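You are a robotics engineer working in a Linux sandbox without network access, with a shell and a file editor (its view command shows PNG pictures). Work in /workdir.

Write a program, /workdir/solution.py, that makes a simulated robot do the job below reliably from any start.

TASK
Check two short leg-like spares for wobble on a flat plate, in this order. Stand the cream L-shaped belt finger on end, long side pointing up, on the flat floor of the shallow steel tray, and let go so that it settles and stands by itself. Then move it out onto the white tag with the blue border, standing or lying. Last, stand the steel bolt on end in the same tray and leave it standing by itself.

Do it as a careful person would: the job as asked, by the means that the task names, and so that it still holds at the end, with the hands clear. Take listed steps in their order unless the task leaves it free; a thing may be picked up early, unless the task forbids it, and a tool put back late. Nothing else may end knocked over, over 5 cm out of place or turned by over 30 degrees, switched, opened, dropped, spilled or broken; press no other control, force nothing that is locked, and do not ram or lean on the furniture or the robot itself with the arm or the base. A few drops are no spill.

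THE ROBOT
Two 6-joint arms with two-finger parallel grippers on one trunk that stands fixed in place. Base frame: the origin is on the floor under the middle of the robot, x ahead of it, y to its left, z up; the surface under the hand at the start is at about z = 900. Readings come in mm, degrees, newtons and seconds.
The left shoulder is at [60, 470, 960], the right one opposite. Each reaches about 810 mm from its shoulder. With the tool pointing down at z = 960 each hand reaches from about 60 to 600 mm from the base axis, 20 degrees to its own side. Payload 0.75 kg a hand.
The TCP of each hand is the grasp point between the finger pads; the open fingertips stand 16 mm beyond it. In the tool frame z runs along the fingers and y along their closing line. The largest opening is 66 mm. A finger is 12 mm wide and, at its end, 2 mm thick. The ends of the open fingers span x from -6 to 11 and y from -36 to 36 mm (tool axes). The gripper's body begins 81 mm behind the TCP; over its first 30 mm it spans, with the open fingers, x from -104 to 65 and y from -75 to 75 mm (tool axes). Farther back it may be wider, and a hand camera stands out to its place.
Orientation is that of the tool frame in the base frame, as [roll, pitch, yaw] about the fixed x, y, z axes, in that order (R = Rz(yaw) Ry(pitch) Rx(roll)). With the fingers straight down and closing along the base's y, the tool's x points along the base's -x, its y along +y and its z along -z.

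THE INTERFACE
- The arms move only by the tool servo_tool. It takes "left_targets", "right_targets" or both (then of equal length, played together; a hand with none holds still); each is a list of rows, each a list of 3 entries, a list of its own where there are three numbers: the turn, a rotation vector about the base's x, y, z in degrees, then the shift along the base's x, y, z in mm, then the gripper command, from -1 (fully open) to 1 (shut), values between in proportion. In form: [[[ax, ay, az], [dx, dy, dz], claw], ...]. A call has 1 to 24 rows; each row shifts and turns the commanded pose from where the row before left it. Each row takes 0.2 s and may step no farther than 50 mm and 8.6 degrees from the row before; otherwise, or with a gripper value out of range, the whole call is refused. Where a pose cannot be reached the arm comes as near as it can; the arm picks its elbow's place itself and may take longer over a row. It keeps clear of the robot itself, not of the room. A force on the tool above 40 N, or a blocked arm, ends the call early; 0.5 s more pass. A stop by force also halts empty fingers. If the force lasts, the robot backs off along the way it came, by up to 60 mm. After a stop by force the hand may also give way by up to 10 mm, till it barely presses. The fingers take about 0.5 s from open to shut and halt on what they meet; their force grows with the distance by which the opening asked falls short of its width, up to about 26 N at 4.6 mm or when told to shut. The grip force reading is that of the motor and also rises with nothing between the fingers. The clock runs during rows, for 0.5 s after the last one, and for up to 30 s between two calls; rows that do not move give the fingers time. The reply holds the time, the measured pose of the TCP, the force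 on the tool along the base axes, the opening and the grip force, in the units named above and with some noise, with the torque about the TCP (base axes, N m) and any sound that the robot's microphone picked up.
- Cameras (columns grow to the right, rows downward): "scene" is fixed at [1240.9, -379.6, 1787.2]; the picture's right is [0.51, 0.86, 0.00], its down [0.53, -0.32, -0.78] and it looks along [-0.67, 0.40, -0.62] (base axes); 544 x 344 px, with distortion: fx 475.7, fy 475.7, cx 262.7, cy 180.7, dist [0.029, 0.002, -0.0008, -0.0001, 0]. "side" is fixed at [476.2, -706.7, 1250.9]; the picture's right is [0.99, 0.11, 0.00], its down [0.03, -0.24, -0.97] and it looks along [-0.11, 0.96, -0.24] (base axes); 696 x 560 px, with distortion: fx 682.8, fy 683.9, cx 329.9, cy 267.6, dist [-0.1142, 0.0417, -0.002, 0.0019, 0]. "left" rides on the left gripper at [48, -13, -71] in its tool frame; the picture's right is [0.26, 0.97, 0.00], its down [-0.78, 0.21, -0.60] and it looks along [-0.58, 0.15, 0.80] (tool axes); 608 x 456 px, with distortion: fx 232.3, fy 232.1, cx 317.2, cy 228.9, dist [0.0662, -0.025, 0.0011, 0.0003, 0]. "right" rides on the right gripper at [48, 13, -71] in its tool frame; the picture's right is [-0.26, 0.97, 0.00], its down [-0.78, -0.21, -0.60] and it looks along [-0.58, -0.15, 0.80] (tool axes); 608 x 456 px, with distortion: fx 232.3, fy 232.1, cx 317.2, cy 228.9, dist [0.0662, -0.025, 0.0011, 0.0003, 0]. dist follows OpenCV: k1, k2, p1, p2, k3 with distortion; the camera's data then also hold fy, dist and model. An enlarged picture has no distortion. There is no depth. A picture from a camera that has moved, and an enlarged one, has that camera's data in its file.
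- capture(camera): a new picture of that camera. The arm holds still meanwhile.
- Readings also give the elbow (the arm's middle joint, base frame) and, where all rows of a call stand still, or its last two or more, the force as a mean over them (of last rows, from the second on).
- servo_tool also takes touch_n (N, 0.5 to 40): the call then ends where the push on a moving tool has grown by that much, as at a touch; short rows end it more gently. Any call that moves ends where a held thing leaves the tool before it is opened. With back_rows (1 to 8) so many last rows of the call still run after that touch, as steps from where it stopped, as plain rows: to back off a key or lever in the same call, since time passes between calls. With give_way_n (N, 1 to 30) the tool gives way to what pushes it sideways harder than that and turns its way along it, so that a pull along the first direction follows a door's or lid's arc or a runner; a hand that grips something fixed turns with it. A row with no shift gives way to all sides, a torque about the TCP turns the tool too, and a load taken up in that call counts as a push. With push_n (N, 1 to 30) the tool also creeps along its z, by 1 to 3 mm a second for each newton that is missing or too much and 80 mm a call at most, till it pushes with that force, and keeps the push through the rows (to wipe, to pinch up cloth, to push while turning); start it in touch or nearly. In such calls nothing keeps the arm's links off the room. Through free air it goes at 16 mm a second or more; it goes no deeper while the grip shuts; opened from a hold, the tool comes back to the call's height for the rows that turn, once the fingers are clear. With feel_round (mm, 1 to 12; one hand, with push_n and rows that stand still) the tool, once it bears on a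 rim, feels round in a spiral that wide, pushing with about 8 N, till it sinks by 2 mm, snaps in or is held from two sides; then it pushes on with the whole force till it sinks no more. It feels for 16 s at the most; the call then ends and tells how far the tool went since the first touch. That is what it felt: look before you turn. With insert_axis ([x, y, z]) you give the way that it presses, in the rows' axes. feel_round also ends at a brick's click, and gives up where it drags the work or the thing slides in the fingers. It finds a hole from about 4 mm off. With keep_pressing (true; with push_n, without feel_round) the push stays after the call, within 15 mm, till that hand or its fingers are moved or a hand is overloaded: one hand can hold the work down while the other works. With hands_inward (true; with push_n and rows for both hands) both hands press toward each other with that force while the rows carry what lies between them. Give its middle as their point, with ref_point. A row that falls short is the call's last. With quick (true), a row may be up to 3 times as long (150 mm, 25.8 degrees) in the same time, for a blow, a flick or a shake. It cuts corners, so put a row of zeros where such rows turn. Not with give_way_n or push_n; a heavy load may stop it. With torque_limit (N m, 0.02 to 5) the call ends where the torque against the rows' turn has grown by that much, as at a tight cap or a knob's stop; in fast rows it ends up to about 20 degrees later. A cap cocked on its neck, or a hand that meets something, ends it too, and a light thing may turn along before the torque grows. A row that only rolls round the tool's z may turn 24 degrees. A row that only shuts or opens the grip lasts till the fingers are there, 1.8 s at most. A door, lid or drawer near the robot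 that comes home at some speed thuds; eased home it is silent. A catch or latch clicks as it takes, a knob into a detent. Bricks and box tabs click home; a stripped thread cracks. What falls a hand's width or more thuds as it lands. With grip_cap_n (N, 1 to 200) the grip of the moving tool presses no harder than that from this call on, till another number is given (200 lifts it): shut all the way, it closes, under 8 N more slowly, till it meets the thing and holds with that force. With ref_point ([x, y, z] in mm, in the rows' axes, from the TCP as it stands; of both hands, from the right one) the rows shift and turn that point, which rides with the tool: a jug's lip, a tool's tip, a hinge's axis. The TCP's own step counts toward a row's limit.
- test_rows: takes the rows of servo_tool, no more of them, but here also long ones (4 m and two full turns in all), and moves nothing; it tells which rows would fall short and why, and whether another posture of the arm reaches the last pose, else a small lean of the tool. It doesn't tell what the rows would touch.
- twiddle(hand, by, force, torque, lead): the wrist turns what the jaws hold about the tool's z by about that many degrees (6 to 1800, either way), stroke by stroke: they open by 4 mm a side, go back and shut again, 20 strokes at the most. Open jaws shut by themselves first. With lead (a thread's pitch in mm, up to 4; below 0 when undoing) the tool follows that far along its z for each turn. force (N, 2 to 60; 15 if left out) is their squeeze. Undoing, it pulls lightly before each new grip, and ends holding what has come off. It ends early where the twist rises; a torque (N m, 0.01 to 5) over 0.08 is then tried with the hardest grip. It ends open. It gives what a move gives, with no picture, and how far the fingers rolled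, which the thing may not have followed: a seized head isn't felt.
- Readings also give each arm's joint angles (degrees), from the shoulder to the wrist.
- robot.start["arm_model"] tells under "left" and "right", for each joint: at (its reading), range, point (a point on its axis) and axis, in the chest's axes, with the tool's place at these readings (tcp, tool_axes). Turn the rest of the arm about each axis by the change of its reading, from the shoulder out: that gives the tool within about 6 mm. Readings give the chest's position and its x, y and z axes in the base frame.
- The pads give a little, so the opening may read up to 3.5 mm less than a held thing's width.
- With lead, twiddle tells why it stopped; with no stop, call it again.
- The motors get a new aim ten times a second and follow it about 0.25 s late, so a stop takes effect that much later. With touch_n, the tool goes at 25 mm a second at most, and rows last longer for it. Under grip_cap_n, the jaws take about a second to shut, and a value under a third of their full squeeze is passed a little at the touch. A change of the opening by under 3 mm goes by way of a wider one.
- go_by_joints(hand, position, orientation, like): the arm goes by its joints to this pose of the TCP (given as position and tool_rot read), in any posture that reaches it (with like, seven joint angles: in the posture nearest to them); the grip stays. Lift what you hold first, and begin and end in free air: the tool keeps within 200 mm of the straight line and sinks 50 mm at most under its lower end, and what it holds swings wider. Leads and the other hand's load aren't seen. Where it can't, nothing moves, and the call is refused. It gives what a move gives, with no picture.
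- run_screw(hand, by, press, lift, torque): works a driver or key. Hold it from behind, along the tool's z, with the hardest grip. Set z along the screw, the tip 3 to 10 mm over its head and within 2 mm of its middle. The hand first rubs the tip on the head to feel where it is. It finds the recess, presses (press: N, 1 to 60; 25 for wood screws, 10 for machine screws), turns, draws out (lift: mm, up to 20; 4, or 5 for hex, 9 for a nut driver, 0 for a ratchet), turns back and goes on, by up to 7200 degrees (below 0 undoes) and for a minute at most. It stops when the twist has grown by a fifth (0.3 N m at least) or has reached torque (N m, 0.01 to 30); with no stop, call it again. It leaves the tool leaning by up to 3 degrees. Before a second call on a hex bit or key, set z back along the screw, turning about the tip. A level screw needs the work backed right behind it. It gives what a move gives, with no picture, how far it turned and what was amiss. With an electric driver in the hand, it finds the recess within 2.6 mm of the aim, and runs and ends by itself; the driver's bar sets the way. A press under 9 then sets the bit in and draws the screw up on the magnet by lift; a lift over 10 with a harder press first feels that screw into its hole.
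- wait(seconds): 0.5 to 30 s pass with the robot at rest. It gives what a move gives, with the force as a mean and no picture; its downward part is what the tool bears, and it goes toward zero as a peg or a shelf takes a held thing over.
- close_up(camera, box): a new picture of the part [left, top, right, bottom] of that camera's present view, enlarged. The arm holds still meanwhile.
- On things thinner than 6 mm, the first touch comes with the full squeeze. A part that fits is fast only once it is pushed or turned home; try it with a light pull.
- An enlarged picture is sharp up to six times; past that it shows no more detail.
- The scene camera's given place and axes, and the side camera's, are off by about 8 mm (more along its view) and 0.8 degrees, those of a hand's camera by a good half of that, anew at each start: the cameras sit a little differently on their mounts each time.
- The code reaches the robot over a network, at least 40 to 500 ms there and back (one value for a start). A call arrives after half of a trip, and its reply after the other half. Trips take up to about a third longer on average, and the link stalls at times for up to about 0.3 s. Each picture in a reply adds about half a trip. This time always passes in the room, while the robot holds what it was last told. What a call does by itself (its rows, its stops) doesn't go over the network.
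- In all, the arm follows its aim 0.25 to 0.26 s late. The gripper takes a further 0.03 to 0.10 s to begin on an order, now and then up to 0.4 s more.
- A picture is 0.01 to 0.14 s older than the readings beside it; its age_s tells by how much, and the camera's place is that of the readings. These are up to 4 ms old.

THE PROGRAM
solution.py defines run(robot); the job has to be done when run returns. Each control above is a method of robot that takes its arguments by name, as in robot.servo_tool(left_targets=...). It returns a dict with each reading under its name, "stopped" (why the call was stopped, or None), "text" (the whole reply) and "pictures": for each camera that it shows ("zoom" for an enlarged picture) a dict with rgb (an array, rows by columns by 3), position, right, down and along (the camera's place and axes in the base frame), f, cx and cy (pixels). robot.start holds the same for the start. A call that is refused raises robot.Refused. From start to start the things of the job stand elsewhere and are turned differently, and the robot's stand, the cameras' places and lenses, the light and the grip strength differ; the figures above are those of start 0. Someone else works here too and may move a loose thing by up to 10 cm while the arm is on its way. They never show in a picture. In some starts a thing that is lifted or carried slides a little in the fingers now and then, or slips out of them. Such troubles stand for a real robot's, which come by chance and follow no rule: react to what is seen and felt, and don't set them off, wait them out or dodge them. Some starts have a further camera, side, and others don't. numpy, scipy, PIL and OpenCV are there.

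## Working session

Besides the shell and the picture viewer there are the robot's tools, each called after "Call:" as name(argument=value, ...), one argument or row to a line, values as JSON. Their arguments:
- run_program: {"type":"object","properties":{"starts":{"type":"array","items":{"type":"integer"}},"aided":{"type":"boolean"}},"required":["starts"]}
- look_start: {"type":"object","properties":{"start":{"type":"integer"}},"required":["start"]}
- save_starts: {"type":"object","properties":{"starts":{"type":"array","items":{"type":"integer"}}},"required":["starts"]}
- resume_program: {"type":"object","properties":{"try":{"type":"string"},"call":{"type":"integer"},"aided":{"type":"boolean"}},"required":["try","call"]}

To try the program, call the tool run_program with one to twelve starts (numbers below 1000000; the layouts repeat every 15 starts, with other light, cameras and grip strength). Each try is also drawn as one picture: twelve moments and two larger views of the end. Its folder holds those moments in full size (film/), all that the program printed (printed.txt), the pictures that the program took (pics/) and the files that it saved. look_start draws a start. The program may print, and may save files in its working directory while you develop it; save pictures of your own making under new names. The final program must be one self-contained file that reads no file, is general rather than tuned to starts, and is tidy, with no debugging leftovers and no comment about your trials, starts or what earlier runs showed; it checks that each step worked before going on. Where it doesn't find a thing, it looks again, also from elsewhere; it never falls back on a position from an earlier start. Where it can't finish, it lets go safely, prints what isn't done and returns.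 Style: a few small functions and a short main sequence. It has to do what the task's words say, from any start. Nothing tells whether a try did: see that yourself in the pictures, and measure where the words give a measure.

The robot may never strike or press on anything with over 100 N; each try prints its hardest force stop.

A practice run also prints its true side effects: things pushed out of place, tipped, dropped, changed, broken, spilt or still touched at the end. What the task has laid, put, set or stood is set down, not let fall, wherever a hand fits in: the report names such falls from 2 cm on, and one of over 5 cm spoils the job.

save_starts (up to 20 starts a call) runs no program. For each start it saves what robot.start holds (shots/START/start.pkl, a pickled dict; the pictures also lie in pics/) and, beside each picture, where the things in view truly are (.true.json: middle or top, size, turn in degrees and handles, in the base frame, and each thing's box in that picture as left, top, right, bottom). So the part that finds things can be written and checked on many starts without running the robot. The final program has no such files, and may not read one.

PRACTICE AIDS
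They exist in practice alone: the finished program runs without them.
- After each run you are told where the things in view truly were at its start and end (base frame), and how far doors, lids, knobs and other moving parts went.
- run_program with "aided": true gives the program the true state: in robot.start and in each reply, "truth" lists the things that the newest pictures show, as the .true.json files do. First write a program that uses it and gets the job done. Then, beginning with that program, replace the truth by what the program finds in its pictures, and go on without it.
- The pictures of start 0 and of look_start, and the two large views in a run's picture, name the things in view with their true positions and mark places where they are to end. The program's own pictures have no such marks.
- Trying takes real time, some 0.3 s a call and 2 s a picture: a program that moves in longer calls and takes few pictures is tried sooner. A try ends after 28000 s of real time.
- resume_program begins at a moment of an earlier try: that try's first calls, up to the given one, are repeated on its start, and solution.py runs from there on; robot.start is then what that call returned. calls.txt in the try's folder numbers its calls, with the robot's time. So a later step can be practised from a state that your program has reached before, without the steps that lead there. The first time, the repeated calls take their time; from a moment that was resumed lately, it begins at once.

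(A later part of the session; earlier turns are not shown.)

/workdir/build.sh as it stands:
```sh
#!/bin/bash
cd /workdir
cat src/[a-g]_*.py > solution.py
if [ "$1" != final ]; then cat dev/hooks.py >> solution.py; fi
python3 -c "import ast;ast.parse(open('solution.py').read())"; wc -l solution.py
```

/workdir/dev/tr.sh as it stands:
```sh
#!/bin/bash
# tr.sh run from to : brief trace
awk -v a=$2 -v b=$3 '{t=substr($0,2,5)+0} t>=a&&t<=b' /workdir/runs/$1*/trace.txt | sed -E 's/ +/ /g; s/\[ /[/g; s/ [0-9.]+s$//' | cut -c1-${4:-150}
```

Call:
run_program(
  starts=[60,62,63,64,66,68],
)

```text
start 60: the program ran to its end; ended at 278 s after 98 calls; force stops 0; side effects: none; picture: runs/015_start60/film.png
truly, at the start (base frame, mm): spare belt finger middle [412.0, -31.0, 915.0], turned 0.0 degrees; weighing tray inside top [440.0, 100.0, 901.0], turned 0.0 degrees; batch tag middle [674.0, 196.0, 901.0], turned 49.0 degrees; bolt middle [420.0, 250.0, 909.0], turned 0.0 degrees; weighing tray middle [440.0, 100.0, 909.0], turned 0.0 degrees; marker pen middle [380.0, -230.0, 909.0], turned 0.0 degrees; plate group middle [625.0, 330.0, 983.0], turned 0.0 degrees; plate group middle [625.0, 405.0, 983.0], turned 0.0 degrees; plate group middle [625.0, 480.0, 983.0], turned 0.0 degrees; gauge jaw middle [610.0, -194.0, 952.0], slid to 0.0 (shut 27.0, open 0.0); torn plate group middle [625.0, 555.0, 983.0], turned 0.0 degrees
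truly, at the end (base frame, mm): spare belt finger middle [379.0, 73.0, 930.0], turned -114.0 degrees; weighing tray inside top [440.0, 100.0, 901.0], turned 0.0 degrees; batch tag middle [674.0, 196.0, 901.0], turned 49.0 degrees; bolt middle [420.0, 250.0, 909.0], turned 0.0 degrees; bench scale tare button middle [552.0, -601.0, 956.0], slid to -0.0 (shut 0.0, open 2.0); marker pen middle [380.0, -230.0, 909.0], turned 0.0 degrees
truly, parts that move: gauge jaw slides from 27 (shut) to 0 (open) mm: 0 at the start, 0 to 0 on the way, 0 at the end; top bench drawer slides from 0 (shut) to 380 (open) mm: 0 at the start, 0 to 0 on the way, 0 at the end; bench scale tare button slides from 0 (shut) to 2 (open) mm: -0 at the start, -0 to -0 on the way, -0 at the end
0 MODE drop
76 Setback: the belt finger has moved.
146 DROP at 0.84
155 Setback: the belt finger has slipped out of the hand.
172 Setback: there is no safe way to take the belt finger.
186 Setback: there is no safe way to take the belt finger.
197 Setback: there is no safe way to take the belt finger.
208 Setback: there is no safe way to take the belt finger.
218 Setback: there is no safe way to take the belt finger.
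229 Setback: there is no safe way to take the belt finger.
240 Setback: there is no safe way to take the belt finger.
252 Setback: there is no safe way to take the belt finger.
263 Setback: there is no safe way to take the belt finger.
274 Not done: putting the belt finger on the tray.
274 Not done: putting the belt finger on the tag.
274 Not done: putting the bolt on the tray.

start 62: the program ran to its end; ended at 739 s after 282 calls; force stops 0; side effects: none; picture: runs/015_start62/film.png
truly, at the start (base frame, mm): spare belt finger middle [412.0, -231.0, 915.0], turned 0.0 degrees; weighing tray inside top [440.0, -100.0, 901.0], turned 0.0 degrees; batch tag middle [652.0, -144.0, 901.0], turned 42.0 degrees; bolt middle [420.0, 50.0, 909.0], turned 0.0 degrees; marker pen middle [380.0, -430.0, 909.0], turned 0.0 degrees; gauge jaw middle [610.0, -394.0, 952.0], slid to 0.0 (shut 27.0, open 0.0); weighing tray middle [440.0, -100.0, 909.0], turned 0.0 degrees; setting block middle [570.0, -555.0, 950.0], turned 0.0 degrees; plate group middle [625.0, 130.0, 983.0], turned 0.0 degrees; test button middle [720.0, -500.0, 950.0], slid to -0.0 (shut 0.0, open 4.0); plate group middle [625.0, 205.0, 983.0], turned 0.0 degrees; tester power switch middle [720.0, -552.0, 955.0], turned to 0.0 degrees (shut 0.0, open 60.0); plate group middle [625.0, 280.0, 983.0], turned 0.0 degrees; front test probe middle [807.0, -497.0, 1182.0], slid to -0.0 (shut 0.0, open 3.0)
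truly, at the end (base frame, mm): spare belt finger middle [651.0, -144.0, 950.0], turned -70.0 degrees; weighing tray inside top [442.0, -100.0, 901.0], turned 0.0 degrees; batch tag middle [652.0, -144.0, 901.0], turned 42.0 degrees; bolt middle [429.0, -95.0, 929.0], turned 103.0 degrees; marker pen middle [380.0, -430.0, 909.0], turned 0.0 degrees; rubber stamp middle [542.0, 630.0, 939.0], turned 90.0 degrees; setting block middle [570.0, -555.0, 950.0], turned 0.0 degrees
truly, parts that move: gauge jaw slides from 27 (shut) to 0 (open) mm: 0 at the start, 0 to 0 on the way, 0 at the end; test button slides from 0 (shut) to 4 (open) mm: -0 at the start, -0 to -0 on the way, -0 at the end; tester power switch turns from 0 (shut) to 60 (open) degrees: 0 at the start, 0 to 0 on the way, 0 at the end; front test probe slides from 0 (shut) to 3 (open) mm: -0 at the start, -0 to -0 on the way, -0 at the end; bench scale tare button slides from 0 (shut) to 2 (open) mm: -0 at the start, -0 to -0 on the way, -0 at the end; top bench drawer slides from 0 (shut) to 380 (open) mm: 0 at the start, 0 to 0 on the way, 0 at the end; middle bench drawer slides from 0 (shut) to 380 (open) mm: 0 at the start, 0 to 0 on the way, 0 at the end
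0 MODE drop
87 DROP at 0.77
95 Setback: the belt finger has slipped out of the hand.
376 Setback: the bolt is not where it was seen.
526 DROP at 0.35
540 Setback: the bolt has slipped out of the hand.
728 Done.

start 63: the program ran to its end; ended at 221 s after 96 calls; force stops 0; side effects: none; picture: runs/015_start63/film.png
truly, at the start (base frame, mm): spare belt finger middle [462.0, -231.0, 915.0], turned 0.0 degrees; weighing tray inside top [490.0, -100.0, 901.0], turned 0.0 degrees; batch tag middle [635.0, -190.0, 901.0], turned -59.0 degrees; bolt middle [470.0, 50.0, 909.0], turned 0.0 degrees; weighing tray middle [490.0, -100.0, 909.0], turned 0.0 degrees; marker pen middle [430.0, -430.0, 909.0], turned 0.0 degrees; plate group middle [675.0, 130.0, 983.0], turned 0.0 degrees; plate group middle [675.0, 205.0, 983.0], turned 0.0 degrees
truly, at the end (base frame, mm): spare belt finger middle [527.0, -86.0, 930.0], turned -96.0 degrees; weighing tray inside top [490.0, -100.0, 901.0], turned 0.0 degrees; batch tag middle [635.0, -190.0, 901.0], turned -59.0 degrees; bolt middle [470.0, 50.0, 909.0], turned 0.0 degrees; marker pen middle [430.0, -430.0, 909.0], turned 0.0 degrees
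truly, parts that move: gauge jaw slides from 27 (shut) to 0 (open) mm: 0 at the start, 0 to 0 on the way, 0 at the end; test button slides from 0 (shut) to 4 (open) mm: -0 at the start, -0 to -0 on the way, -0 at the end; tester power switch turns from 0 (shut) to 60 (open) degrees: 0 at the start, 0 to 0 on the way, 0 at the end
0 MODE topple
109 TOPPLE
129 Setback: there is no safe way to take the belt finger.
141 Setback: there is no safe way to take the belt finger.
150 Setback: there is no safe way to take the belt finger.
158 Setback: there is no safe way to take the belt finger.
167 Setback: there is no safe way to take the belt finger.
175 Setback: there is no safe way to take the belt finger.
183 Setback: there is no safe way to take the belt finger.
192 Setback: there is no safe way to take the belt finger.
201 Setback: there is no safe way to take the belt finger.
210 Setback: there is no safe way to take the belt finger.
218 Not done: putting the belt finger on the tray.
218 Not done: putting the belt finger on the tag.
218 Not done: putting the bolt on the tray.

start 64: the program ran to its end; ended at 704 s after 265 calls; force stops 0; side effects: none; picture: runs/015_start64/film.png
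truly, at the start (base frame, mm): spare belt finger middle [412.0, -31.0, 915.0], turned 0.0 degrees; weighing tray inside top [440.0, 100.0, 901.0], turned 0.0 degrees; batch tag middle [682.0, 197.0, 901.0], turned -180.0 degrees; bolt middle [420.0, 250.0, 909.0], turned 0.0 degrees; weighing tray middle [440.0, 100.0, 909.0], turned 0.0 degrees; marker pen middle [380.0, -230.0, 909.0], turned 0.0 degrees; gauge jaw middle [610.0, -194.0, 952.0], slid to 0.0 (shut 27.0, open 0.0); plate group middle [625.0, 330.0, 983.0], turned 0.0 degrees; plate group middle [625.0, 405.0, 983.0], turned 0.0 degrees
truly, at the end (base frame, mm): spare belt finger middle [660.0, 195.0, 950.0], turned -90.0 degrees; weighing tray inside top [446.0, 104.0, 901.0], turned 2.0 degrees; batch tag middle [682.0, 197.0, 901.0], turned -179.0 degrees; bolt middle [447.0, 107.0, 929.0], turned 15.0 degrees; bench scale tare button middle [552.0, -601.0, 956.0], slid to -0.0 (shut 0.0, open 2.0); marker pen middle [380.0, -230.0, 909.0], turned 0.0 degrees
truly, parts that move: gauge jaw slides from 27 (shut) to 0 (open) mm: 0 at the start, 0 to 0 on the way, 0 at the end; test button slides from 0 (shut) to 4 (open) mm: -0 at the start, -0 to -0 on the way, -0 at the end; top bench drawer slides from 0 (shut) to 380 (open) mm: 0 at the start, 0 to 0 on the way, 0 at the end; tester power switch turns from 0 (shut) to 60 (open) degrees: 0 at the start, 0 to 0 on the way, 0 at the end; bench scale tare button slides from 0 (shut) to 2 (open) mm: -0 at the start, -0 to -0 on the way, -0 at the end; middle bench drawer slides from 0 (shut) to 380 (open) mm: 0 at the start, 0 to 0 on the way, 0 at the end
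0 MODE drop
85 DROP at 0.42
97 Setback: the belt finger has slipped out of the hand.
568 DROP at 0.43
582 Setback: the bolt has slipped out of the hand.
694 Done.

start 66: the program ran to its end; ended at 1402 s after 590 calls; force stops 0; side effects: weigh tray was pushed out of place; picture: runs/015_start66/film.png
truly, at the start (base frame, mm): spare belt finger middle [412.0, -281.0, 915.0], turned 0.0 degrees; weighing tray inside top [440.0, -150.0, 901.0], turned 0.0 degrees; batch tag middle [619.0, -160.0, 901.0], turned -55.0 degrees; bolt middle [420.0, 0.0, 909.0], turned 0.0 degrees; weighing tray middle [440.0, -150.0, 909.0], turned 0.0 degrees; marker pen middle [380.0, -480.0, 909.0], turned 0.0 degrees; plate group middle [625.0, 80.0, 983.0], turned 0.0 degrees; gauge jaw middle [610.0, -444.0, 952.0], slid to 0.0 (shut 27.0, open 0.0); plate group middle [625.0, 155.0, 983.0], turned 0.0 degrees; plate group middle [625.0, 230.0, 983.0], turned 0.0 degrees; setting block middle [570.0, -605.0, 950.0], turned 0.0 degrees; torn plate group middle [625.0, 305.0, 983.0], turned 0.0 degrees
truly, at the end (base frame, mm): spare belt finger middle [620.0, -161.0, 950.0], turned -60.0 degrees; weighing tray inside top [498.0, -136.0, 901.0], turned 71.0 degrees; batch tag middle [619.0, -160.0, 901.0], turned -55.0 degrees; bolt middle [503.0, -139.0, 930.0], turned 67.0 degrees; marker pen middle [380.0, -480.0, 909.0], turned 0.0 degrees; rubber stamp middle [542.0, 580.0, 939.0], turned 90.0 degrees; setting block middle [570.0, -605.0, 950.0], turned 0.0 degrees
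truly, parts that move: gauge jaw slides from 27 (shut) to 0 (open) mm: 0 at the start, 0 to 0 on the way, 0 at the end; test button slides from 0 (shut) to 4 (open) mm: -0 at the start, -0 to -0 on the way, -0 at the end; tester power switch turns from 0 (shut) to 60 (open) degrees: 0 at the start, 0 to 0 on the way, 0 at the end; bench scale tare button slides from 0 (shut) to 2 (open) mm: -0 at the start, -0 to -0 on the way, -0 at the end; top bench drawer slides from 0 (shut) to 380 (open) mm: 0 at the start, 0 to 0 on the way, 0 at the end; middle bench drawer slides from 0 (shut) to 380 (open) mm: 0 at the start, 0 to 0 on the way, 0 at the end
0 MODE drop
53 Setback: the belt finger has moved.
82 Setback: the belt finger has moved.
137 DROP at 0.90
143 Setback: the belt finger has slipped out of the hand.
518 DROP at 0.39
530 Setback: the bolt has slipped out of the hand.
687 Setback: the tray cannot be seen.
759 Setback: the tray cannot be seen.
835 Setback: the tray cannot be seen.
899 Setback: the tray cannot be seen.
967 Setback: the tray cannot be seen.
1045 Setback: the tray cannot be seen.
1116 Setback: the tray cannot be seen.
1190 Setback: the tray cannot be seen.
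1395 Done.

start 68: the program ran to its end; ended at 1367 s after 565 calls; force stops 0; side effects: weigh tray was pushed out of place; picture: runs/015_start68/film.png
truly, at the start (base frame, mm): spare belt finger middle [462.0, -281.0, 915.0], turned 0.0 degrees; weighing tray inside top [490.0, -150.0, 901.0], turned 0.0 degrees; batch tag middle [671.0, -178.0, 901.0], turned 171.0 degrees; bolt middle [470.0, 0.0, 909.0], turned 0.0 degrees; marker pen middle [430.0, -480.0, 909.0], turned 0.0 degrees; gauge jaw middle [660.0, -444.0, 952.0], slid to 0.0 (shut 27.0, open 0.0); weighing tray middle [490.0, -150.0, 909.0], turned 0.0 degrees; setting block middle [620.0, -605.0, 950.0], turned 0.0 degrees; plate group middle [675.0, 80.0, 983.0], turned 0.0 degrees; test button middle [770.0, -550.0, 950.0], slid to -0.0 (shut 0.0, open 4.0); plate group middle [675.0, 155.0, 983.0], turned 0.0 degrees; tester power switch middle [770.0, -602.0, 955.0], turned to 0.0 degrees (shut 0.0, open 60.0); plate group middle [675.0, 230.0, 983.0], turned 0.0 degrees
truly, at the end (base frame, mm): spare belt finger middle [672.0, -177.0, 950.0], turned -1.0 degrees; weighing tray inside top [531.0, -129.0, 901.0], turned 76.0 degrees; batch tag middle [671.0, -178.0, 901.0], turned 171.0 degrees; bolt middle [529.0, -127.0, 929.0], turned 155.0 degrees; marker pen middle [430.0, -480.0, 909.0], turned 0.0 degrees
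truly, parts that move: gauge jaw slides from 27 (shut) to 0 (open) mm: 0 at the start, 0 to 0 on the way, 0 at the end; test button slides from 0 (shut) to 4 (open) mm: -0 at the start, -0 to -0 on the way, -0 at the end; tester power switch turns from 0 (shut) to 60 (open) degrees: 0 at the start, 0 to 0 on the way, 0 at the end; top bench drawer slides from 0 (shut) to 380 (open) mm: 0 at the start, 0 to 0 on the way, 0 at the end; middle bench drawer slides from 0 (shut) to 380 (open) mm: 0 at the start, 0 to 0 on the way, 0 at the end
0 MODE drop
55 Setback: the belt finger has moved.
112 DROP at 0.45
124 Setback: the belt finger has slipped out of the hand.
508 DROP at 0.52
519 Setback: the bolt has slipped out of the hand.
673 Setback: the tray cannot be seen.
750 Setback: the tray cannot be seen.
818 Setback: the tray cannot be seen.
885 Setback: the tray cannot be seen.
952 Setback: the tray cannot be seen.
1027 Setback: the tray cannot be seen.
1107 Setback: the tray cannot be seen.
1180 Setback: the tray cannot be seen.
1358 Done.
```

```bash
cd /workdir; ./build.sh final; dev/tr.sh 015_start66 515 690 | grep -v -E "fit .* reach 125|MISSING" | cut -c1-135 | head -70
```

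```text
946 solution.py
[518.3] travel right [362.6 -92.1 983. ] err [0.8 -1.6 -2. ] [-0.5 0.2 0. ] q [56.9 20.1 78.7 -14.3 74.1 123.1]
[518.3] DROP at 0.39
[519.8] grip 50 gap 50.2 [361.9 -92.7 983.4]
[521.0] grip 0 gap 0.0 [361.1 -93.4 983.8]
[529.0] travel right [375. -126.3 986.1] err [1. 3.6 -3.4] [0.2 0.7 0.8] q [70.5 18.2 104.4 -74. 71.4 116.8]
[530.4] glide [374.2 -131.4 988.5] err [0.2 -1.5 -1. ] [-0.1 -0.2 -0.8]
[530.4] Setback: the bolt has slipped out of the hand.
[534.1] grip 4 gap 4.1 [373.7 -131.7 988.8]
[535.1] grip 24 gap 24.0 [373.7 -131.7 988.9]
[537.9] glide [306.6 -116.4 1020.7] err [0.6 -0.5 3.6] [0.7 0.3 -0.2]
[544.3] travel right [197.9 -554.4 1151.9] err [-2.1 5.6 1.9] [0. -1.2 0.4] q [-32.2 -34.5 102.9 0.7 110.7 -12.4]
[544.3] fit #320 tray reach 30 0.80 0.80 0.80 [443.9 -144.7 902.2] z[0.01 0. 1. ] x[-1. -0.01 0.01]
[544.3] FOUND tray [443.1 -145.5 909.8] [443. -145.5 900.8] z[0.01 0. 1. ] x[-1. -0.01 0.01]
[544.3] fit #322 bolt reach 30 0.17 0.17 0.17 [372.5 -85.3 908.2] z[0.47 -0.81 0.34] x[-0.17 0.3 0.94]
[544.3] fit #334 bolt reach 30 0.23 0.22 0.22 [497.5 42.2 905.3] z[0.93 0.15 0.32] x[-0.32 -0.06 0.95]
[544.3] fit #338 bolt reach 30 0.26 0.26 0.26 [575.1 -351. 905.6] z[0.91 0.3 0.29] x[-0.28 -0.09 0.96]
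[544.3] fit #340 bolt reach 30 0.32 0.32 0.32 [555.6 -339.1 918.3] z[0.9 0.31 0.29] x[-0.28 -0.1 0.96]
[544.3] fit #342 bolt reach 30 0.29 0.28 0.28 [552.8 -345.3 911.8] z[0.9 0.33 0.29] x[-0.28 -0.09 0.96]
[544.3] fit #344 bolt reach 30 0.30 0.30 0.30 [629. -353.5 899.2] z[0.9 0.3 0.31] x[-0.3 -0.1 0.95]
[544.3] fit #348 bolt reach 30 0.29 0.28 0.28 [602.9 104.9 901.8] z[-0. -0.01 1. ] x[-0.47 0.88 0.01]
[544.3] fit #352 bolt reach 30 0.26 0.26 0.25 [538.5 214.3 919. ] z[-0.9 0.02 -0.44] x[-0.44 0.01 0.9 ]
[544.3] fit #356 bolt reach 30 0.34 0.33 0.33 [521.7 226.4 893.9] z[-0.01 0.05 1. ] x[0.65 0.76 -0.03]
[544.3] fit #358 tray reach 30 0.83 0.83 0.83 [440.2 -151.6 904.1] z[0. -0.01 1. ] x[1. 0.02 -0. ]
[544.3] FOUND tray [437.9 -145.8 909.5] [437.9 -145.8 900.5] z[0. -0.01 1. ] x[1. 0.02 -0. ]
[544.3] fit #360 bolt reach 30 0.32 0.32 0.31 [364.2 -71.2 901.5] z[0.32 -0.88 0.34] x[-0.08 0.33 0.94]
[544.3] fit #362 bolt reach 30 0.37 0.37 0.36 [367.6 -78.8 905.4] z[0.33 -0.87 0.36] x[-0.09 0.35 0.93]
[544.3] fit #376 bolt reach 30 0.27 0.27 0.27 [639.3 -387.5 930. ] z[-1. -0.04 0.03] x[0.03 0.04 1. ]
[544.3] fit #384 bolt reach 30 0.25 0.25 0.23 [684.9 412.1 908.4] z[0.01 -1. -0.06] x[-0. -0.06 1. ]
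[544.3] fit #386 bolt reach 30 0.23 0.23 0.22 [685.1 389.2 919.8] z[0.01 -0.91 -0.41] x[-0. -0.41 0.91]
[621.6] travel right [306.7 -216.4 1105. ] err [4. -3.7 -5. ] [-1.3 0.7 -0.6] q [46. 0.4 80.9 -0.4 100.1 -0.2]
[621.6] fit #389 tray reach 30 0.66 0.66 0.66 [458.5 -155.5 901.8] z[-0.06 0.02 1. ] x[-1. 0.02 -0.06]
[621.6] fit #391 tray reach 30 0.66 0.66 0.66 [457.9 -156.7 900.9] z[-0.06 0.02 1. ] x[-1. 0.03 -0.06]
[621.6] FOUND tray [454.8 -157.7 913.5] [455.3 -157.9 904.5] z[-0.06 0.02 1. ] x[-1. 0.03 -0.06]
[621.6] fit #393 bolt reach 30 0.65 0.65 0.65 [393.9 -92.2 903.7] z[0.06 -1. -0.05] x[-0. -0.05 1. ]
[621.6] FOUND bolt [393.3 -122.9 907.3] [391.5 -94.3 908.6] z[0.06 -1. -0.05] x[-0. -0.05 1. ]
[633.7] travel right [195.3 -555.9 1154.3] err [-4.7 4.1 4.3] [0.2 -1.1 0.9] q [-33.4 -34.5 102.4 0.9 111.3 -14. ]
[633.7] PICK bolt right pitch 60 hand [394.5 -142.7 916.7] z[-0.03 0.54 -0.84] x[-0.05 0.84 0.54]
[642.2] travel right [397.6 -146. 988.8] err [3.1 -3.3 -2.9] [0.2 0.6 -0.8] q [32.1 11.4 95.1 33.1 60.7 106.1]
[643.6] glide [393.2 -144.5 988. ] err [-1.3 -1.8 -3.7] [-0.9 0.4 0.4]
[643.6] fit #399 bolt reach 45 0.55 0.55 0.55 [374.9 -87.9 897.4] z[0.06 -1. -0.05] x[0. -0.05 1. ]
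[643.6] spot bolt moved [-16.8 6.3 -11.3] [0. 0.2 -0.3]
[647.9] glide [378.6 -135.2 944.6] err [1. 1.2 4.2] [0.7 -0.2 -0.2]
[647.9] fit #402 bolt reach 14 0.65 0.65 0.65 [372.1 -86.1 898.4] z[0.06 -0.99 -0.08] x[0.02 -0.08 1. ]
[647.9] spot bolt moved [-2.5 1.9 0.1] [2. 1.2 0.2]
[651.8] glide [375.1 -134.3 914.6] err [-0.3 0.5 -0.2] [-0.1 -0.2 0.2]
[655.8] touch [375.7 -133.8 909.2] above lowest 19.4
[661.3] grip 0 gap 11.1 [376.2 -134.1 909. ]
[664.7] glide [377.2 -133.2 942.1] err [1. 0.9 1.1] [0.1 -0.3 -0.1]
[664.7] fit #410 bolt reach 16 0.57 0.57 0.56 [370.1 -83.9 932.1] z[0.11 -0.99 -0.11] x[0.06 -0.1 0.99]
[664.7] fit #410 bolt reach 0 0.59 0.57 0.57 [369.7 -83. 930. ] z[0.12 -0.99 -0.08] x[0.06 -0.07 1. ]
[664.7] held [-0.9 -2. 18.2] pitch 59.3 side 3.2 gap 11.1
[664.7] GOAL True [453.1 -156.7 901. ] z[0. 0. 1.] x[-0.94 0.34 0. ] cost 0.5
[678.8] travel right [387.9 -136. 991.7] err [-0.6 0.6 -0.9] [-0.2 1.1 -0.2] q [66.7 17.1 99.1 -63.4 70.8 112.6]
[678.8] glide [387.9 -136. 991.7] err [-0.6 0.6 -0.9] [-0.2 1.1 -0.2]
[678.8] fit #417 bolt reach 16 0.41 0.41 0.41 [398.4 -140.7 947.5] z[0.33 -0.15 0.93] x[-0.87 0.34 0.36]
[678.8] fit #417 bolt reach 0 0.39 0.39 0.39 [403.6 -143.7 941.3] z[0.04 0.01 1. ] x[-0.94 0.35 0.03]
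[678.8] held [-1.7 -2.1 19.4] pitch 60.1 side 3.5 gap 10.5
[678.8] fit #420 tray reach 50 0.05 0.05 0.05 [483.5 -106.4 911.9] z[-0.03 0.03 1. ] x[-1. 0.07 -0.04]
[687.2] glide [386.4 -135.8 1090.2] err [-1.5 0.2 -1.5] [-0.6 0.4 0.4]
[687.2] fit #423 tray reach 30 0.04 0.04 0.04 [430.8 -136.4 904.8] z[-0.02 0.03 1. ] x[0.13 -0.99 0.03]
[687.2] fit #435 tray reach 30 0.39 0.39 0.39 [624.3 -385. 909.9] z[0.01 0.08 1. ] x[0. -1. 0.08]
[687.2] fit #445 tray reach 30 0.03 0.02 0.02 [420.1 -145.6 897.3] z[-0.02 0. 1. ] x[0.17 0.98 -0. ]
[687.2] fit #461 tray reach 30 0.17 0.17 0.17 [616.4 116.9 889.2] z[0. 0. 1.] x[-0. 1. -0.]
[687.2] fit #467 tray reach 30 0.19 0.19 0.19 [730.3 204.2 892.2] z[0.03 0.01 1. ] x[1. -0. -0.03]
[687.2] fit #469 tray reach 30 0.19 0.19 0.19 [730.4 203.9 894. ] z[0.01 0.01 1. ] x[1. -0. -0.01]
[687.2] Setback: the tray cannot be seen.
```

```bash
cd /workdir && ls && wc -l src/*.py solution.py && cat src/a_head.py src/b_shapes.py src/c_view.py
```

```text
build.sh
dev
m.png
m_scene.png
mont.py
pics
runs
shots
solution.py
src
src_v1
src_v2
src_v3
start0
tab.py
   80 src/a_head.py
  121 src/b_shapes.py
  209 src/c_view.py
  151 src/d_arm.py
  151 src/e_bench.py
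  118 src/f_plan.py
  116 src/g_steps.py
  946 solution.py
 1892 total
"""Stand the belt finger in the tray, move it onto the tag, then stand the bolt in the tray.

Things are found by fitting their outlines to enlarged pictures. A lying part is gripped with the
hand leaning one way and set down with it leaning the other way, which stands the part on end.
Poses are 4 x 4 matrices in the base frame, lengths are in mm and angles in degrees.
"""
from collections import namedtuple
from contextlib import suppress
from functools import lru_cache, partial
from itertools import product
from operator import itemgetter

import cv2
import numpy as np
from scipy.ndimage import map_coordinates, maximum_filter1d
from scipy.spatial import ConvexHull
from scipy.spatial.transform import Rotation

BENCH = 900.0
X, Y, Z = np.eye(3)
first = itemgetter(0)


class Setback(Exception):
    """A step did not work out; looking again and repeating it may help."""


# ---------------------------------------------------------------- geometry

def spin(axis, degrees=1.0):
    return cv2.Rodrigues(np.radians(np.asarray(axis, float) * degrees))[0]


def pose(rotation=np.eye(3), position=(0, 0, 0)):
    result = np.eye(4)
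    result[:3, :3], result[:3, 3] = rotation, position
    return result


def inverse(a):
    return np.linalg.inv(a)


def apply(a, points):
    return np.asarray(points, float) @ a[:3, :3].T + a[:3, 3]


def shifted(a, by):
    return pose(a[:3, :3], a[:3, 3] + by)


def turned(a, rotation, about):
    return pose(rotation @ a[:3, :3], about + rotation @ (a[:3, 3] - about))


def turn_between(a, b):
    """The rotation vector that takes the orientation of pose a to that of pose b."""
    return Rotation.from_matrix(b[:3, :3] @ a[:3, :3].T).as_rotvec(degrees=True)


def length(v):
    return np.linalg.norm(v, axis=-1)


def unit(v):
    return v / np.maximum(length(v), 1e-9)[..., None]


def heading(x, y):
    return np.degrees(np.arctan2(y, x))


def arccos(cosine):
    return np.degrees(np.arccos(np.clip(cosine, -1, 1)))


def angle(a, b):
    return arccos(unit(a) @ unit(b))


# ---------------------------------------------------------------- shapes

def block(xs, ys, zs):
    return np.array(list(product(xs, ys, zs)), float)


def prism(sides, radius, zs):
    turns = (np.arange(sides) + 0.5) * 2 * np.pi / sides
    return np.array([[radius * np.cos(t), radius * np.sin(t), z] for t in turns for z in zs])


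def walls(outer, inner, floor, top):
    """Four mitred walls between two rectangles, each given as (x0, x1, y0, y1)."""
    corners = [(0, 2), (1, 2), (1, 3), (0, 3), (0, 2)]
    return [np.array([[box[i], box[j], z] for i, j in corners[k:k + 2]
                      for box, low in ((outer, 0), (inner, floor)) for z in (low, top)]) for k in range(4)]


class Shape:
    """A union of convex solids, with sample points along the edges of all but the fillers."""

    def __init__(self, solids, spacing, fillers=(), creases=True):
        hulls = [ConvexHull(s) for s in [*solids, *fillers]]
        self.planes = [np.unique(h.equations.round(5), axis=0) for h in hulls]
        self.corners = np.vstack(solids)
        self.middle = (self.corners.min(0) + self.corners.max(0)) / 2
        self.radius = length(self.corners - self.middle).max()
        samples = []
        for hull in hulls[:len(solids)]:
            for i, k in product(range(len(hull.simplices)), range(3)):
                j = hull.neighbors[i, k]
                a, b = hull.points[np.delete(hull.simplices[i], k)]
                faces = hull.equations[[i, j], :3]
                if i < j and faces[0] @ faces[1] < 0.999:
                    count = int(length(b - a) / spacing + 0.5)
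                    samples += [[a + (b - a) * (n + 0.5) / count, unit(b - a), *faces] for n in range(count)]
        self.points, self.along, self.face_a, self.face_b = np.array(samples).transpose(1, 0, 2)
        self.sharp = creases & ((self.face_a * self.face_b).sum(1) < 0.8)

    def blocks(self, eye, points, upto=1.0):
        """Which rays from the eye through the points meet the shape within that share of the way."""
        met = np.zeros(len(points), bool)
        for planes in self.planes:
            rate = (points - eye) @ planes[:, :3].T
            at = -(planes[:, :3] @ eye + planes[:, 3]) / np.where(rate == 0, 1e-9, rate)
            enter = np.maximum(np.where(rate < 0, at, 0).max(1), 0)
            met |= enter < np.minimum(np.where(rate >= 0, at, np.inf).min(1), upto)
        return met

    def edges(self, eye):
        """The edge samples seen from the eye: points, directions, and which of them are outlines."""
        rays = eye - self.points
        front_a, front_b = (rays * self.face_a).sum(1) > 0, (rays * self.face_b).sum(1) > 0
        outline = front_a ^ front_b
        seen = np.flatnonzero(outline | (front_a & self.sharp))
        lifted = self.points[seen] + 0.1 * unit(self.face_a + self.face_b)[seen] + 0.5 * unit(rays[seen])
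        seen = seen[~self.blocks(eye, lifted)]
        return self.points[seen], self.along[seen], outline[seen]

    def probes(self, eye, count=48):
        """Points on the seen edges, their directions, and points just inside and just outside the outline."""
        points, along, outline = self.edges(eye)
        groups, across = [points, along], unit(np.cross(along, points - eye))[outline]
        for offset, inside in ((2.5, True), (4.0, False)):
            near = np.vstack([points[outline] + offset * across, points[outline] - offset * across])
            groups.append(near[self.blocks(eye, near, np.inf) == inside])
        return [group[np.linspace(0, len(group) - 1, count).astype(int)] for group in groups]

    def distance(self, place, points):
        """About how far the nearest of the points is from the shape; below zero inside it."""
        near = points[length(points - apply(place, self.middle)) < self.radius + 50]
        local = apply(inverse(place), near).T
        return min((planes[:, :3] @ local + planes[:, 3:]).max(0).min(initial=50) for planes in self.planes)

    def height(self, place):
        return apply(place, self.corners)[:, 2].min() - BENCH

    def resting(self, rotation, spot):
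        """The pose in which it rests on the bench, so turned, with its middle over the spot."""
        place = pose(rotation, spot - rotation @ self.middle)
        return shifted(place, -self.height(place) * Z)


# rests: the ways a thing lies on the bench; leans: the ways it may lie on a rim; tint: its colour against
# the bench's. A part's z runs up from the face it is to stand on, and the finger's foot points along x.
# A part is pinched at its hold, from one of its sides (heading, width). A site has spots to set it on.
Thing = namedtuple("Thing", "name shape tint rests leans hold sides spots", defaults=[[np.eye(3)]] + [[]] * 4)
BLADE = [(-12, 0), (12, 0), (12, 82), (-2, 98), (-8, 98), (-12, 90)]
FINGER = Thing(
    "belt finger",
    Shape([np.array([[x, y, z] for x in (0, 6) for y, z in BLADE]), block((6, 30), (-12, 12), (0, 6))], 3),
    tint=0.023, rests=[np.eye(3), spin(Y, -90), spin(X, 90), spin(X, -90), spin(Y, 104.5)],
    leans=[spin(Y, -74), spin(Y, -103), spin(X, 74), spin(X, -74), spin(Y, 88)],
    hold=np.array([3, 0, 50]), sides=[(0, 24), (90, 6), (180, 24), (270, 6)])
BOLT = Thing(
    "bolt", Shape([prism(6, 9.6, (0, 7)), prism(16, 4.8, (7, 57.5))], 1.6),
    tint=-0.031, rests=[np.eye(3), spin(Y, -93.5)], leans=[spin(Y, -72), spin(Y, -115)],
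    hold=np.array([0, 0, 41]), sides=[(yaw + askew, 10) for yaw in range(0, 360, 60) for askew in (0, -12, 12)])
TRAY = Thing(
    "tray", Shape(walls((-50, 50, -75, 75), (-49, 49, -74, 74), 1, 18), 5, [block((-49, 49), (-74, 74), (0, 0.8))]),
    tint=-0.031, spots=[(0, 0, 1), (0, 30, 1), (0, -30, 1), (15, 0, 1), (-15, 0, 1)])
TAG = Thing(
    "tag", Shape(walls((-60, 60, -35, 35), (-55, 42, -30, 30), 0, 1), 5),
    tint=-0.25, spots=[(0, 0, 1), (18, 0, 1), (-22, 0, 1)])

# The gripper, in the tool frame.
PINCH = np.array([1, 0, 5])
PADS = block((-6, 10), [0], [16])
BODY = Shape([block((-104, 65), (-75, 75), (-125, -81)), block((-28, 55), (-70, 70), (-81, -55)),
              block((-40, 40), (-40, 40), (-240, -125))], 30)


@lru_cache
def jaws(gap):
    wedge = np.array([[x, y, 16.4] for x in (-2.3, 8) for y in (0.2, 0.4)]
                     + [[x, y, -60] for x in (-27.4, 24.5) for y in (6.5, 30.5)])
    knuckle = block((-22, 26), (6, 48), (-66, -36))
    wedges, knuckles = ([(solid + Y * gap / 2) * [1, side, 1] for side in (1, -1)] for solid in (wedge, knuckle))
    return Shape(wedges, 1.5, knuckles, creases=False)


# ---------------------------------------------------------------- pictures

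def blur(image, sigma):
    return cv2.GaussianBlur(image, (0, 0), max(sigma, 0.3))


def camera_pose(picture):
    axes = Rotation.from_matrix(np.array([picture[k] for k in ("right", "down", "along")]).T)
    return pose(axes.as_matrix(), picture["position"])


def pixels(picture, camera, points):
    local = apply(inverse(camera), points)
    return local[..., :2] / np.maximum(local[..., 2:], 1.0) * picture["f"] + [picture["cx"], picture["cy"]]


def clearness(slopes, normals):
    """How steeply light and tint change across an edge with these normals, and how clear an edge that makes."""
    nx, ny = normals[..., 0], normals[..., 1]
    across = np.hypot(slopes[0] * nx + slopes[1] * ny, slopes[2] * nx + slopes[3] * ny)
    lengthwise = np.hypot(slopes[0] * ny - slopes[1] * nx, slopes[2] * ny - slopes[3] * nx)
    clear = np.maximum(across - lengthwise, 0) ** 2
    return across, clear / (clear + 0.014 ** 2)


class View:
    """An enlarged picture, the pose of its camera and the shapes known to stand in the way."""

    def __init__(self, picture, camera, neutral=0.0, screens=()):
        self.picture, self.camera, self.screens = picture, camera, list(screens)
        self.eye = camera[:3, 3]
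        rgb = picture["rgb"].astype(np.float32) + 12
        self.size = np.array(rgb.shape[1::-1])
        self.light = blur(rgb.mean(2), 0.8)
        self.tint = blur(np.log(rgb) @ np.float32([-0.3, 1, -0.7]), 1.3) - np.float32(neutral)
        self.slopes = [cv2.Sobel(image, cv2.CV_32F, *order) * gain / 8
                       for image, gain in ((self.light, 1 / cv2.dilate(self.light, np.ones((7, 7)))), (self.tint, 4))
                       for order in ((1, 0), (0, 1))]

    def project(self, points):
        return pixels(self.picture, self.camera, points)

    def scale(self, point):
        """Pixels to the millimetre at that point."""
        return self.picture["f"] / max(apply(inverse(self.camera), point)[2], 1.0)

    def shows(self, points):
        spots = self.project(points)
        seen = np.all((spots > 3) & (spots < self.size - 4), axis=-1)
        for shape, place in self.screens:
            local = inverse(place)
            seen &= ~shape.blocks(apply(local, self.eye), apply(local, points))
        return seen

    def sample(self, image, spots):
        return map_coordinates(image, [spots[..., 1], spots[..., 0]], order=1, mode="nearest")

    def ignore(self, shape, place):
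        """Rub out the edges of something that has been found already."""
        points, along, _ = shape.edges(apply(inverse(place), self.eye))
        strokes = self.project(apply(place, np.stack([points - 3 * along, points + 3 * along], 1)))
        for slope in self.slopes:
            cv2.polylines(slope, np.int32(strokes.round()), False, 0, int(3 + 1.5 * self.scale(place[:3, 3])))

    def likeness(self, thing, scale):
        """How much each pixel looks like the thing."""
        if thing.tint is None:
            return np.clip(2 - 3 * self.light / np.percentile(self.light, 90), 0, 1)
        share = (self.tint - np.median(np.append(self.tint[np.abs(self.tint) < 0.014], np.float32(0)))) / thing.tint
        alike = np.clip(np.minimum(share / 0.7, (2.6 - share) / 0.6), 0, 1)
        if thing is BOLT:       # its thread glitters, unlike the tray
            alike *= blur(np.minimum(np.hypot(*self.slopes[:2]) / 0.06, 1), 0.7 * scale)
        return blur(alike, 0.6 * scale)

    def normals(self, points, along):
        return unit(self.project(points + 0.5 * along) - self.project(points))[:, ::-1] * [1, -1]

    def edge_maps(self, slack):
        """For each of eight normals, how clear an edge runs within slack pixels."""
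        slopes, size = [blur(s, 1) * 1.3 for s in self.slopes], 2 * int(slack + 0.5) + 1
        disc = cv2.getStructuringElement(cv2.MORPH_ELLIPSE, (size, size))
        return [blur(cv2.dilate(clearness(slopes, np.float32([np.cos(a), np.sin(a)]))[1], disc), slack)
                for a in np.arange(8) * np.pi / 8]

    def edge_offsets(self, shape, place, reach):
        """For the visible edge samples: points, image normals, offset to the best edge and its strength."""
        points, along, _ = shape.edges(apply(inverse(place), self.eye))
        points, along = apply(place, points), along @ place[:3, :3].T
        seen = self.shows(points)
        points, normals = points[seen], self.normals(points[seen], along[seen])
        steps = np.arange(-reach - 0.5, reach + 1, 0.5)
        lines = self.project(points)[:, None] + steps[:, None] * normals[:, None]
        grid = np.array([lines + k * normals[:, None, ::-1] * [1, -1] for k in (-2, 0, 2)])
        across, clear = clearness([self.sample(s, grid).mean(0) for s in self.slopes], normals[:, None])
        before, peak, after = across[:, :-2], across[:, 1:-1], across[:, 2:]
        strength = clear[:, 1:-1] * ((peak >= before) & (peak > after))
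        offsets = steps[1:-1] + 0.25 * (before - after) / np.minimum(before + after - 2 * peak, -1e-9)
        best = np.arange(len(points)), (strength * np.exp(-(steps[1:-1] / reach) ** 2)).argmax(1)
        return points, normals, np.clip(offsets[best], -reach, reach), strength[best]

    def refine(self, shape, place, guess, spread, axes):
        """Fit the edges; spread is how far the pose may be from the guess, along and about the axes."""
        prior = 1 / np.square(spread)
        widest = np.clip(2.5 * self.scale(apply(place, shape.middle)), 3, 16)
        for reach in np.round(np.geomspace(widest, 2.5, 8) * 2) / 2:
            points, normals, offsets, strength = self.edge_offsets(shape, place, reach)
            centre, spots, step = apply(place, shape.middle), self.project(points), np.zeros(6)
            change = np.ravel([centre - apply(guess, shape.middle), turn_between(guess, place)] @ axes)
            moves = [*axes.T] + [np.radians(np.cross(a, points - centre)) for a in axes.T]
            rates = np.stack([((self.project(points + 0.01 * m) - spots) * normals).sum(1) * 100 for m in moves], 1)
            for _ in range(4):
                weight = strength / (1 + ((offsets - rates @ step) / (0.4 * reach)) ** 2) / (0.6 * reach) ** 2
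                step = np.linalg.solve(rates.T * weight @ rates + np.diag(prior),
                                       rates.T @ (weight * offsets) - prior * change)
            place = shifted(turned(place, spin(axes @ step[3:]), centre), axes @ step[:3])
        return place

    def support(self, shape, place):
        """How well the picture confirms the weaker half of the shape's edges; little if few are in sight."""
        tolerance = max(1.2, 0.55 * self.scale(apply(place, shape.middle)))
        points, _, offsets, strength = self.edge_offsets(shape, place, np.ceil(2 * tolerance))
        if len(points) < 12:
            return 0.0
        order = heading(*(self.project(points) - self.project(points).mean(0)).T).argsort()
        sectors = np.array_split((strength * np.exp(-0.5 * (offsets / tolerance) ** 2))[order], 6)
        in_sight = len(points) / len(shape.edges(apply(inverse(place), self.eye))[0])
        return np.mean(sorted(map(np.mean, sectors))[:3]) * min(in_sight / 0.35, 1)

    def sweep(self, maps, shape, place, shifts):
        """A quick score for each shift of the pose, from maps of likeness and of edges stacked in one image."""
        def mean(points, layers=0):
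            local = apply(inverse(self.camera) @ place, points).astype(np.float32)
            gain = np.float32(self.picture["f"]) / np.maximum(offsets[:, 2:] + local[:, 2], 1)
            u, v = ((offsets[:, k, None] + local[:, k]) * gain + np.float32(self.picture[c])
                    for k, c in enumerate(("cx", "cy")))
            v = np.clip(v, -1, int(self.size[1])) + np.float32(layers * (self.size[1] + 1))
            return cv2.remap(maps, u, v, cv2.INTER_NEAREST, borderValue=0).mean(1)

        offsets = (shifts @ self.camera[:3, :3]).astype(np.float32)
        edges, along, inside, outside = shape.probes(apply(inverse(place), self.eye))
        ways = np.round(heading(*self.normals(apply(place, edges), along @ place[:3, :3].T).T) / 22.5) % 8
        return mean(edges, 1 + ways) * np.clip(0.4 + mean(inside) - mean(outside), 0, 1)

    def fits(self, thing, places, shifts, spread, axes=np.eye(3)):
        """Try each pose at each shift and refine the likeliest; gives scores and poses, the best first."""
        def fit(place, guess):
            place = self.refine(shape, place, guess, spread, axes)
            probes = [apply(place, points) for points in shape.probes(apply(inverse(place), self.eye))[2:]]
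            alike = [self.sample(likeness, self.project(points[self.shows(points)])) for points in probes]
            inside, outside = (values.sum() / max(len(values), 1) for values in alike)
            return self.support(shape, place) * np.clip(0.4 + inside - outside, 0, 1), place, guess

        shape, scale = thing.shape, self.scale(apply(places[0], thing.shape.middle))
        likeness = self.likeness(thing, scale)
        maps = np.vstack([np.pad(layer, ((0, 1), (0, 0))) for layer in (likeness, *self.edge_maps(scale))])
        rough, tried, fits = [], [], []
        for place in places:
            scores = self.sweep(maps, shape, place, shifts)
            for _ in range(4):
                rough.append((scores.max(), shifted(place, shifts[scores.argmax()])))
                scores[length(shifts - shifts[scores.argmax()]) < 7] = 0
        for _, place in sorted(rough, key=first, reverse=True):
            corners = apply(place, shape.corners)
            if len(tried) < 16 and all(length(corners - other).max() > 4 + shape.radius / 12 for other in tried):
                tried.append(corners)
                fits.append(fit(place, place))
        for _ in range(2):
            _, place, guess = max(fits, key=first)
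            middle = apply(place, shape.middle)
            nudges = np.vstack([3 * place[:3, :3].T, np.outer([5, 12], unit(middle - self.eye))])
            fits += [fit(shifted(place, nudge), guess) for nudge in np.vstack([nudges, -nudges])]
            fits += [fit(turned(place, spin(axis, by), middle), guess)
                     for axis, play in zip(axes.T, spread[3:]) for by in (-4, 4) if play > 2]
        return [f[:2] for f in sorted(fits, key=first, reverse=True)]

    def search(self, thing, centre, reach):
        """Look for the thing lying or standing in any way within reach of the centre."""
        line = np.arange(-reach, reach + 0.1, max(2.5, reach / 40))
        places = [thing.shape.resting(spin(Z, yaw) @ rest, centre)
                  for rest in thing.rests + thing.leans * (reach < 50) for yaw in range(0, 360, 9)]
        return self.fits(thing, places, block(line, line, [0]), [20, 20, 8, 2, 2, 10])


def bench_tint(picture):
    """The tint in which a camera shows the bare bench, from one of its whole pictures."""
    view = View(picture, camera_pose(picture))
    points = block(range(340, 700, 10), range(-450, 451, 10), [BENCH])
    spots = view.project(points[view.shows(points)])
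    light = view.sample(view.light, spots)
    return np.median(view.sample(view.tint, spots)[light > 0.6 * np.percentile(light, 85)])


def look(robot, name, camera, points, screens=()):
    """A close-up by that camera of the box round the points, or None if they are out of its view."""
    whole = robot.start["pictures"][name]
    size = np.array(whole["rgb"].shape[1::-1])
    spots = np.clip(pixels(whole, camera, points), 0, size)
    if np.ptp(spots, axis=0).min() < 12:
        return None
    half = np.maximum(np.ptp(spots, axis=0), size / 6) / 2
    middle = np.clip((spots.min(0) + spots.max(0)) / 2, half, size - half)
    reply = robot.close_up(camera=name, box=[int(v) for v in (*(middle - half), *(middle + half))])
    return View(reply["pictures"]["zoom"], camera, bench_tint(whole), screens)


def around(shape, place, margin):
    return (apply(place, shape.corners)[:, None] + block((-margin, margin), (-margin, margin), (-8, 8))).reshape(-1, 3)
```

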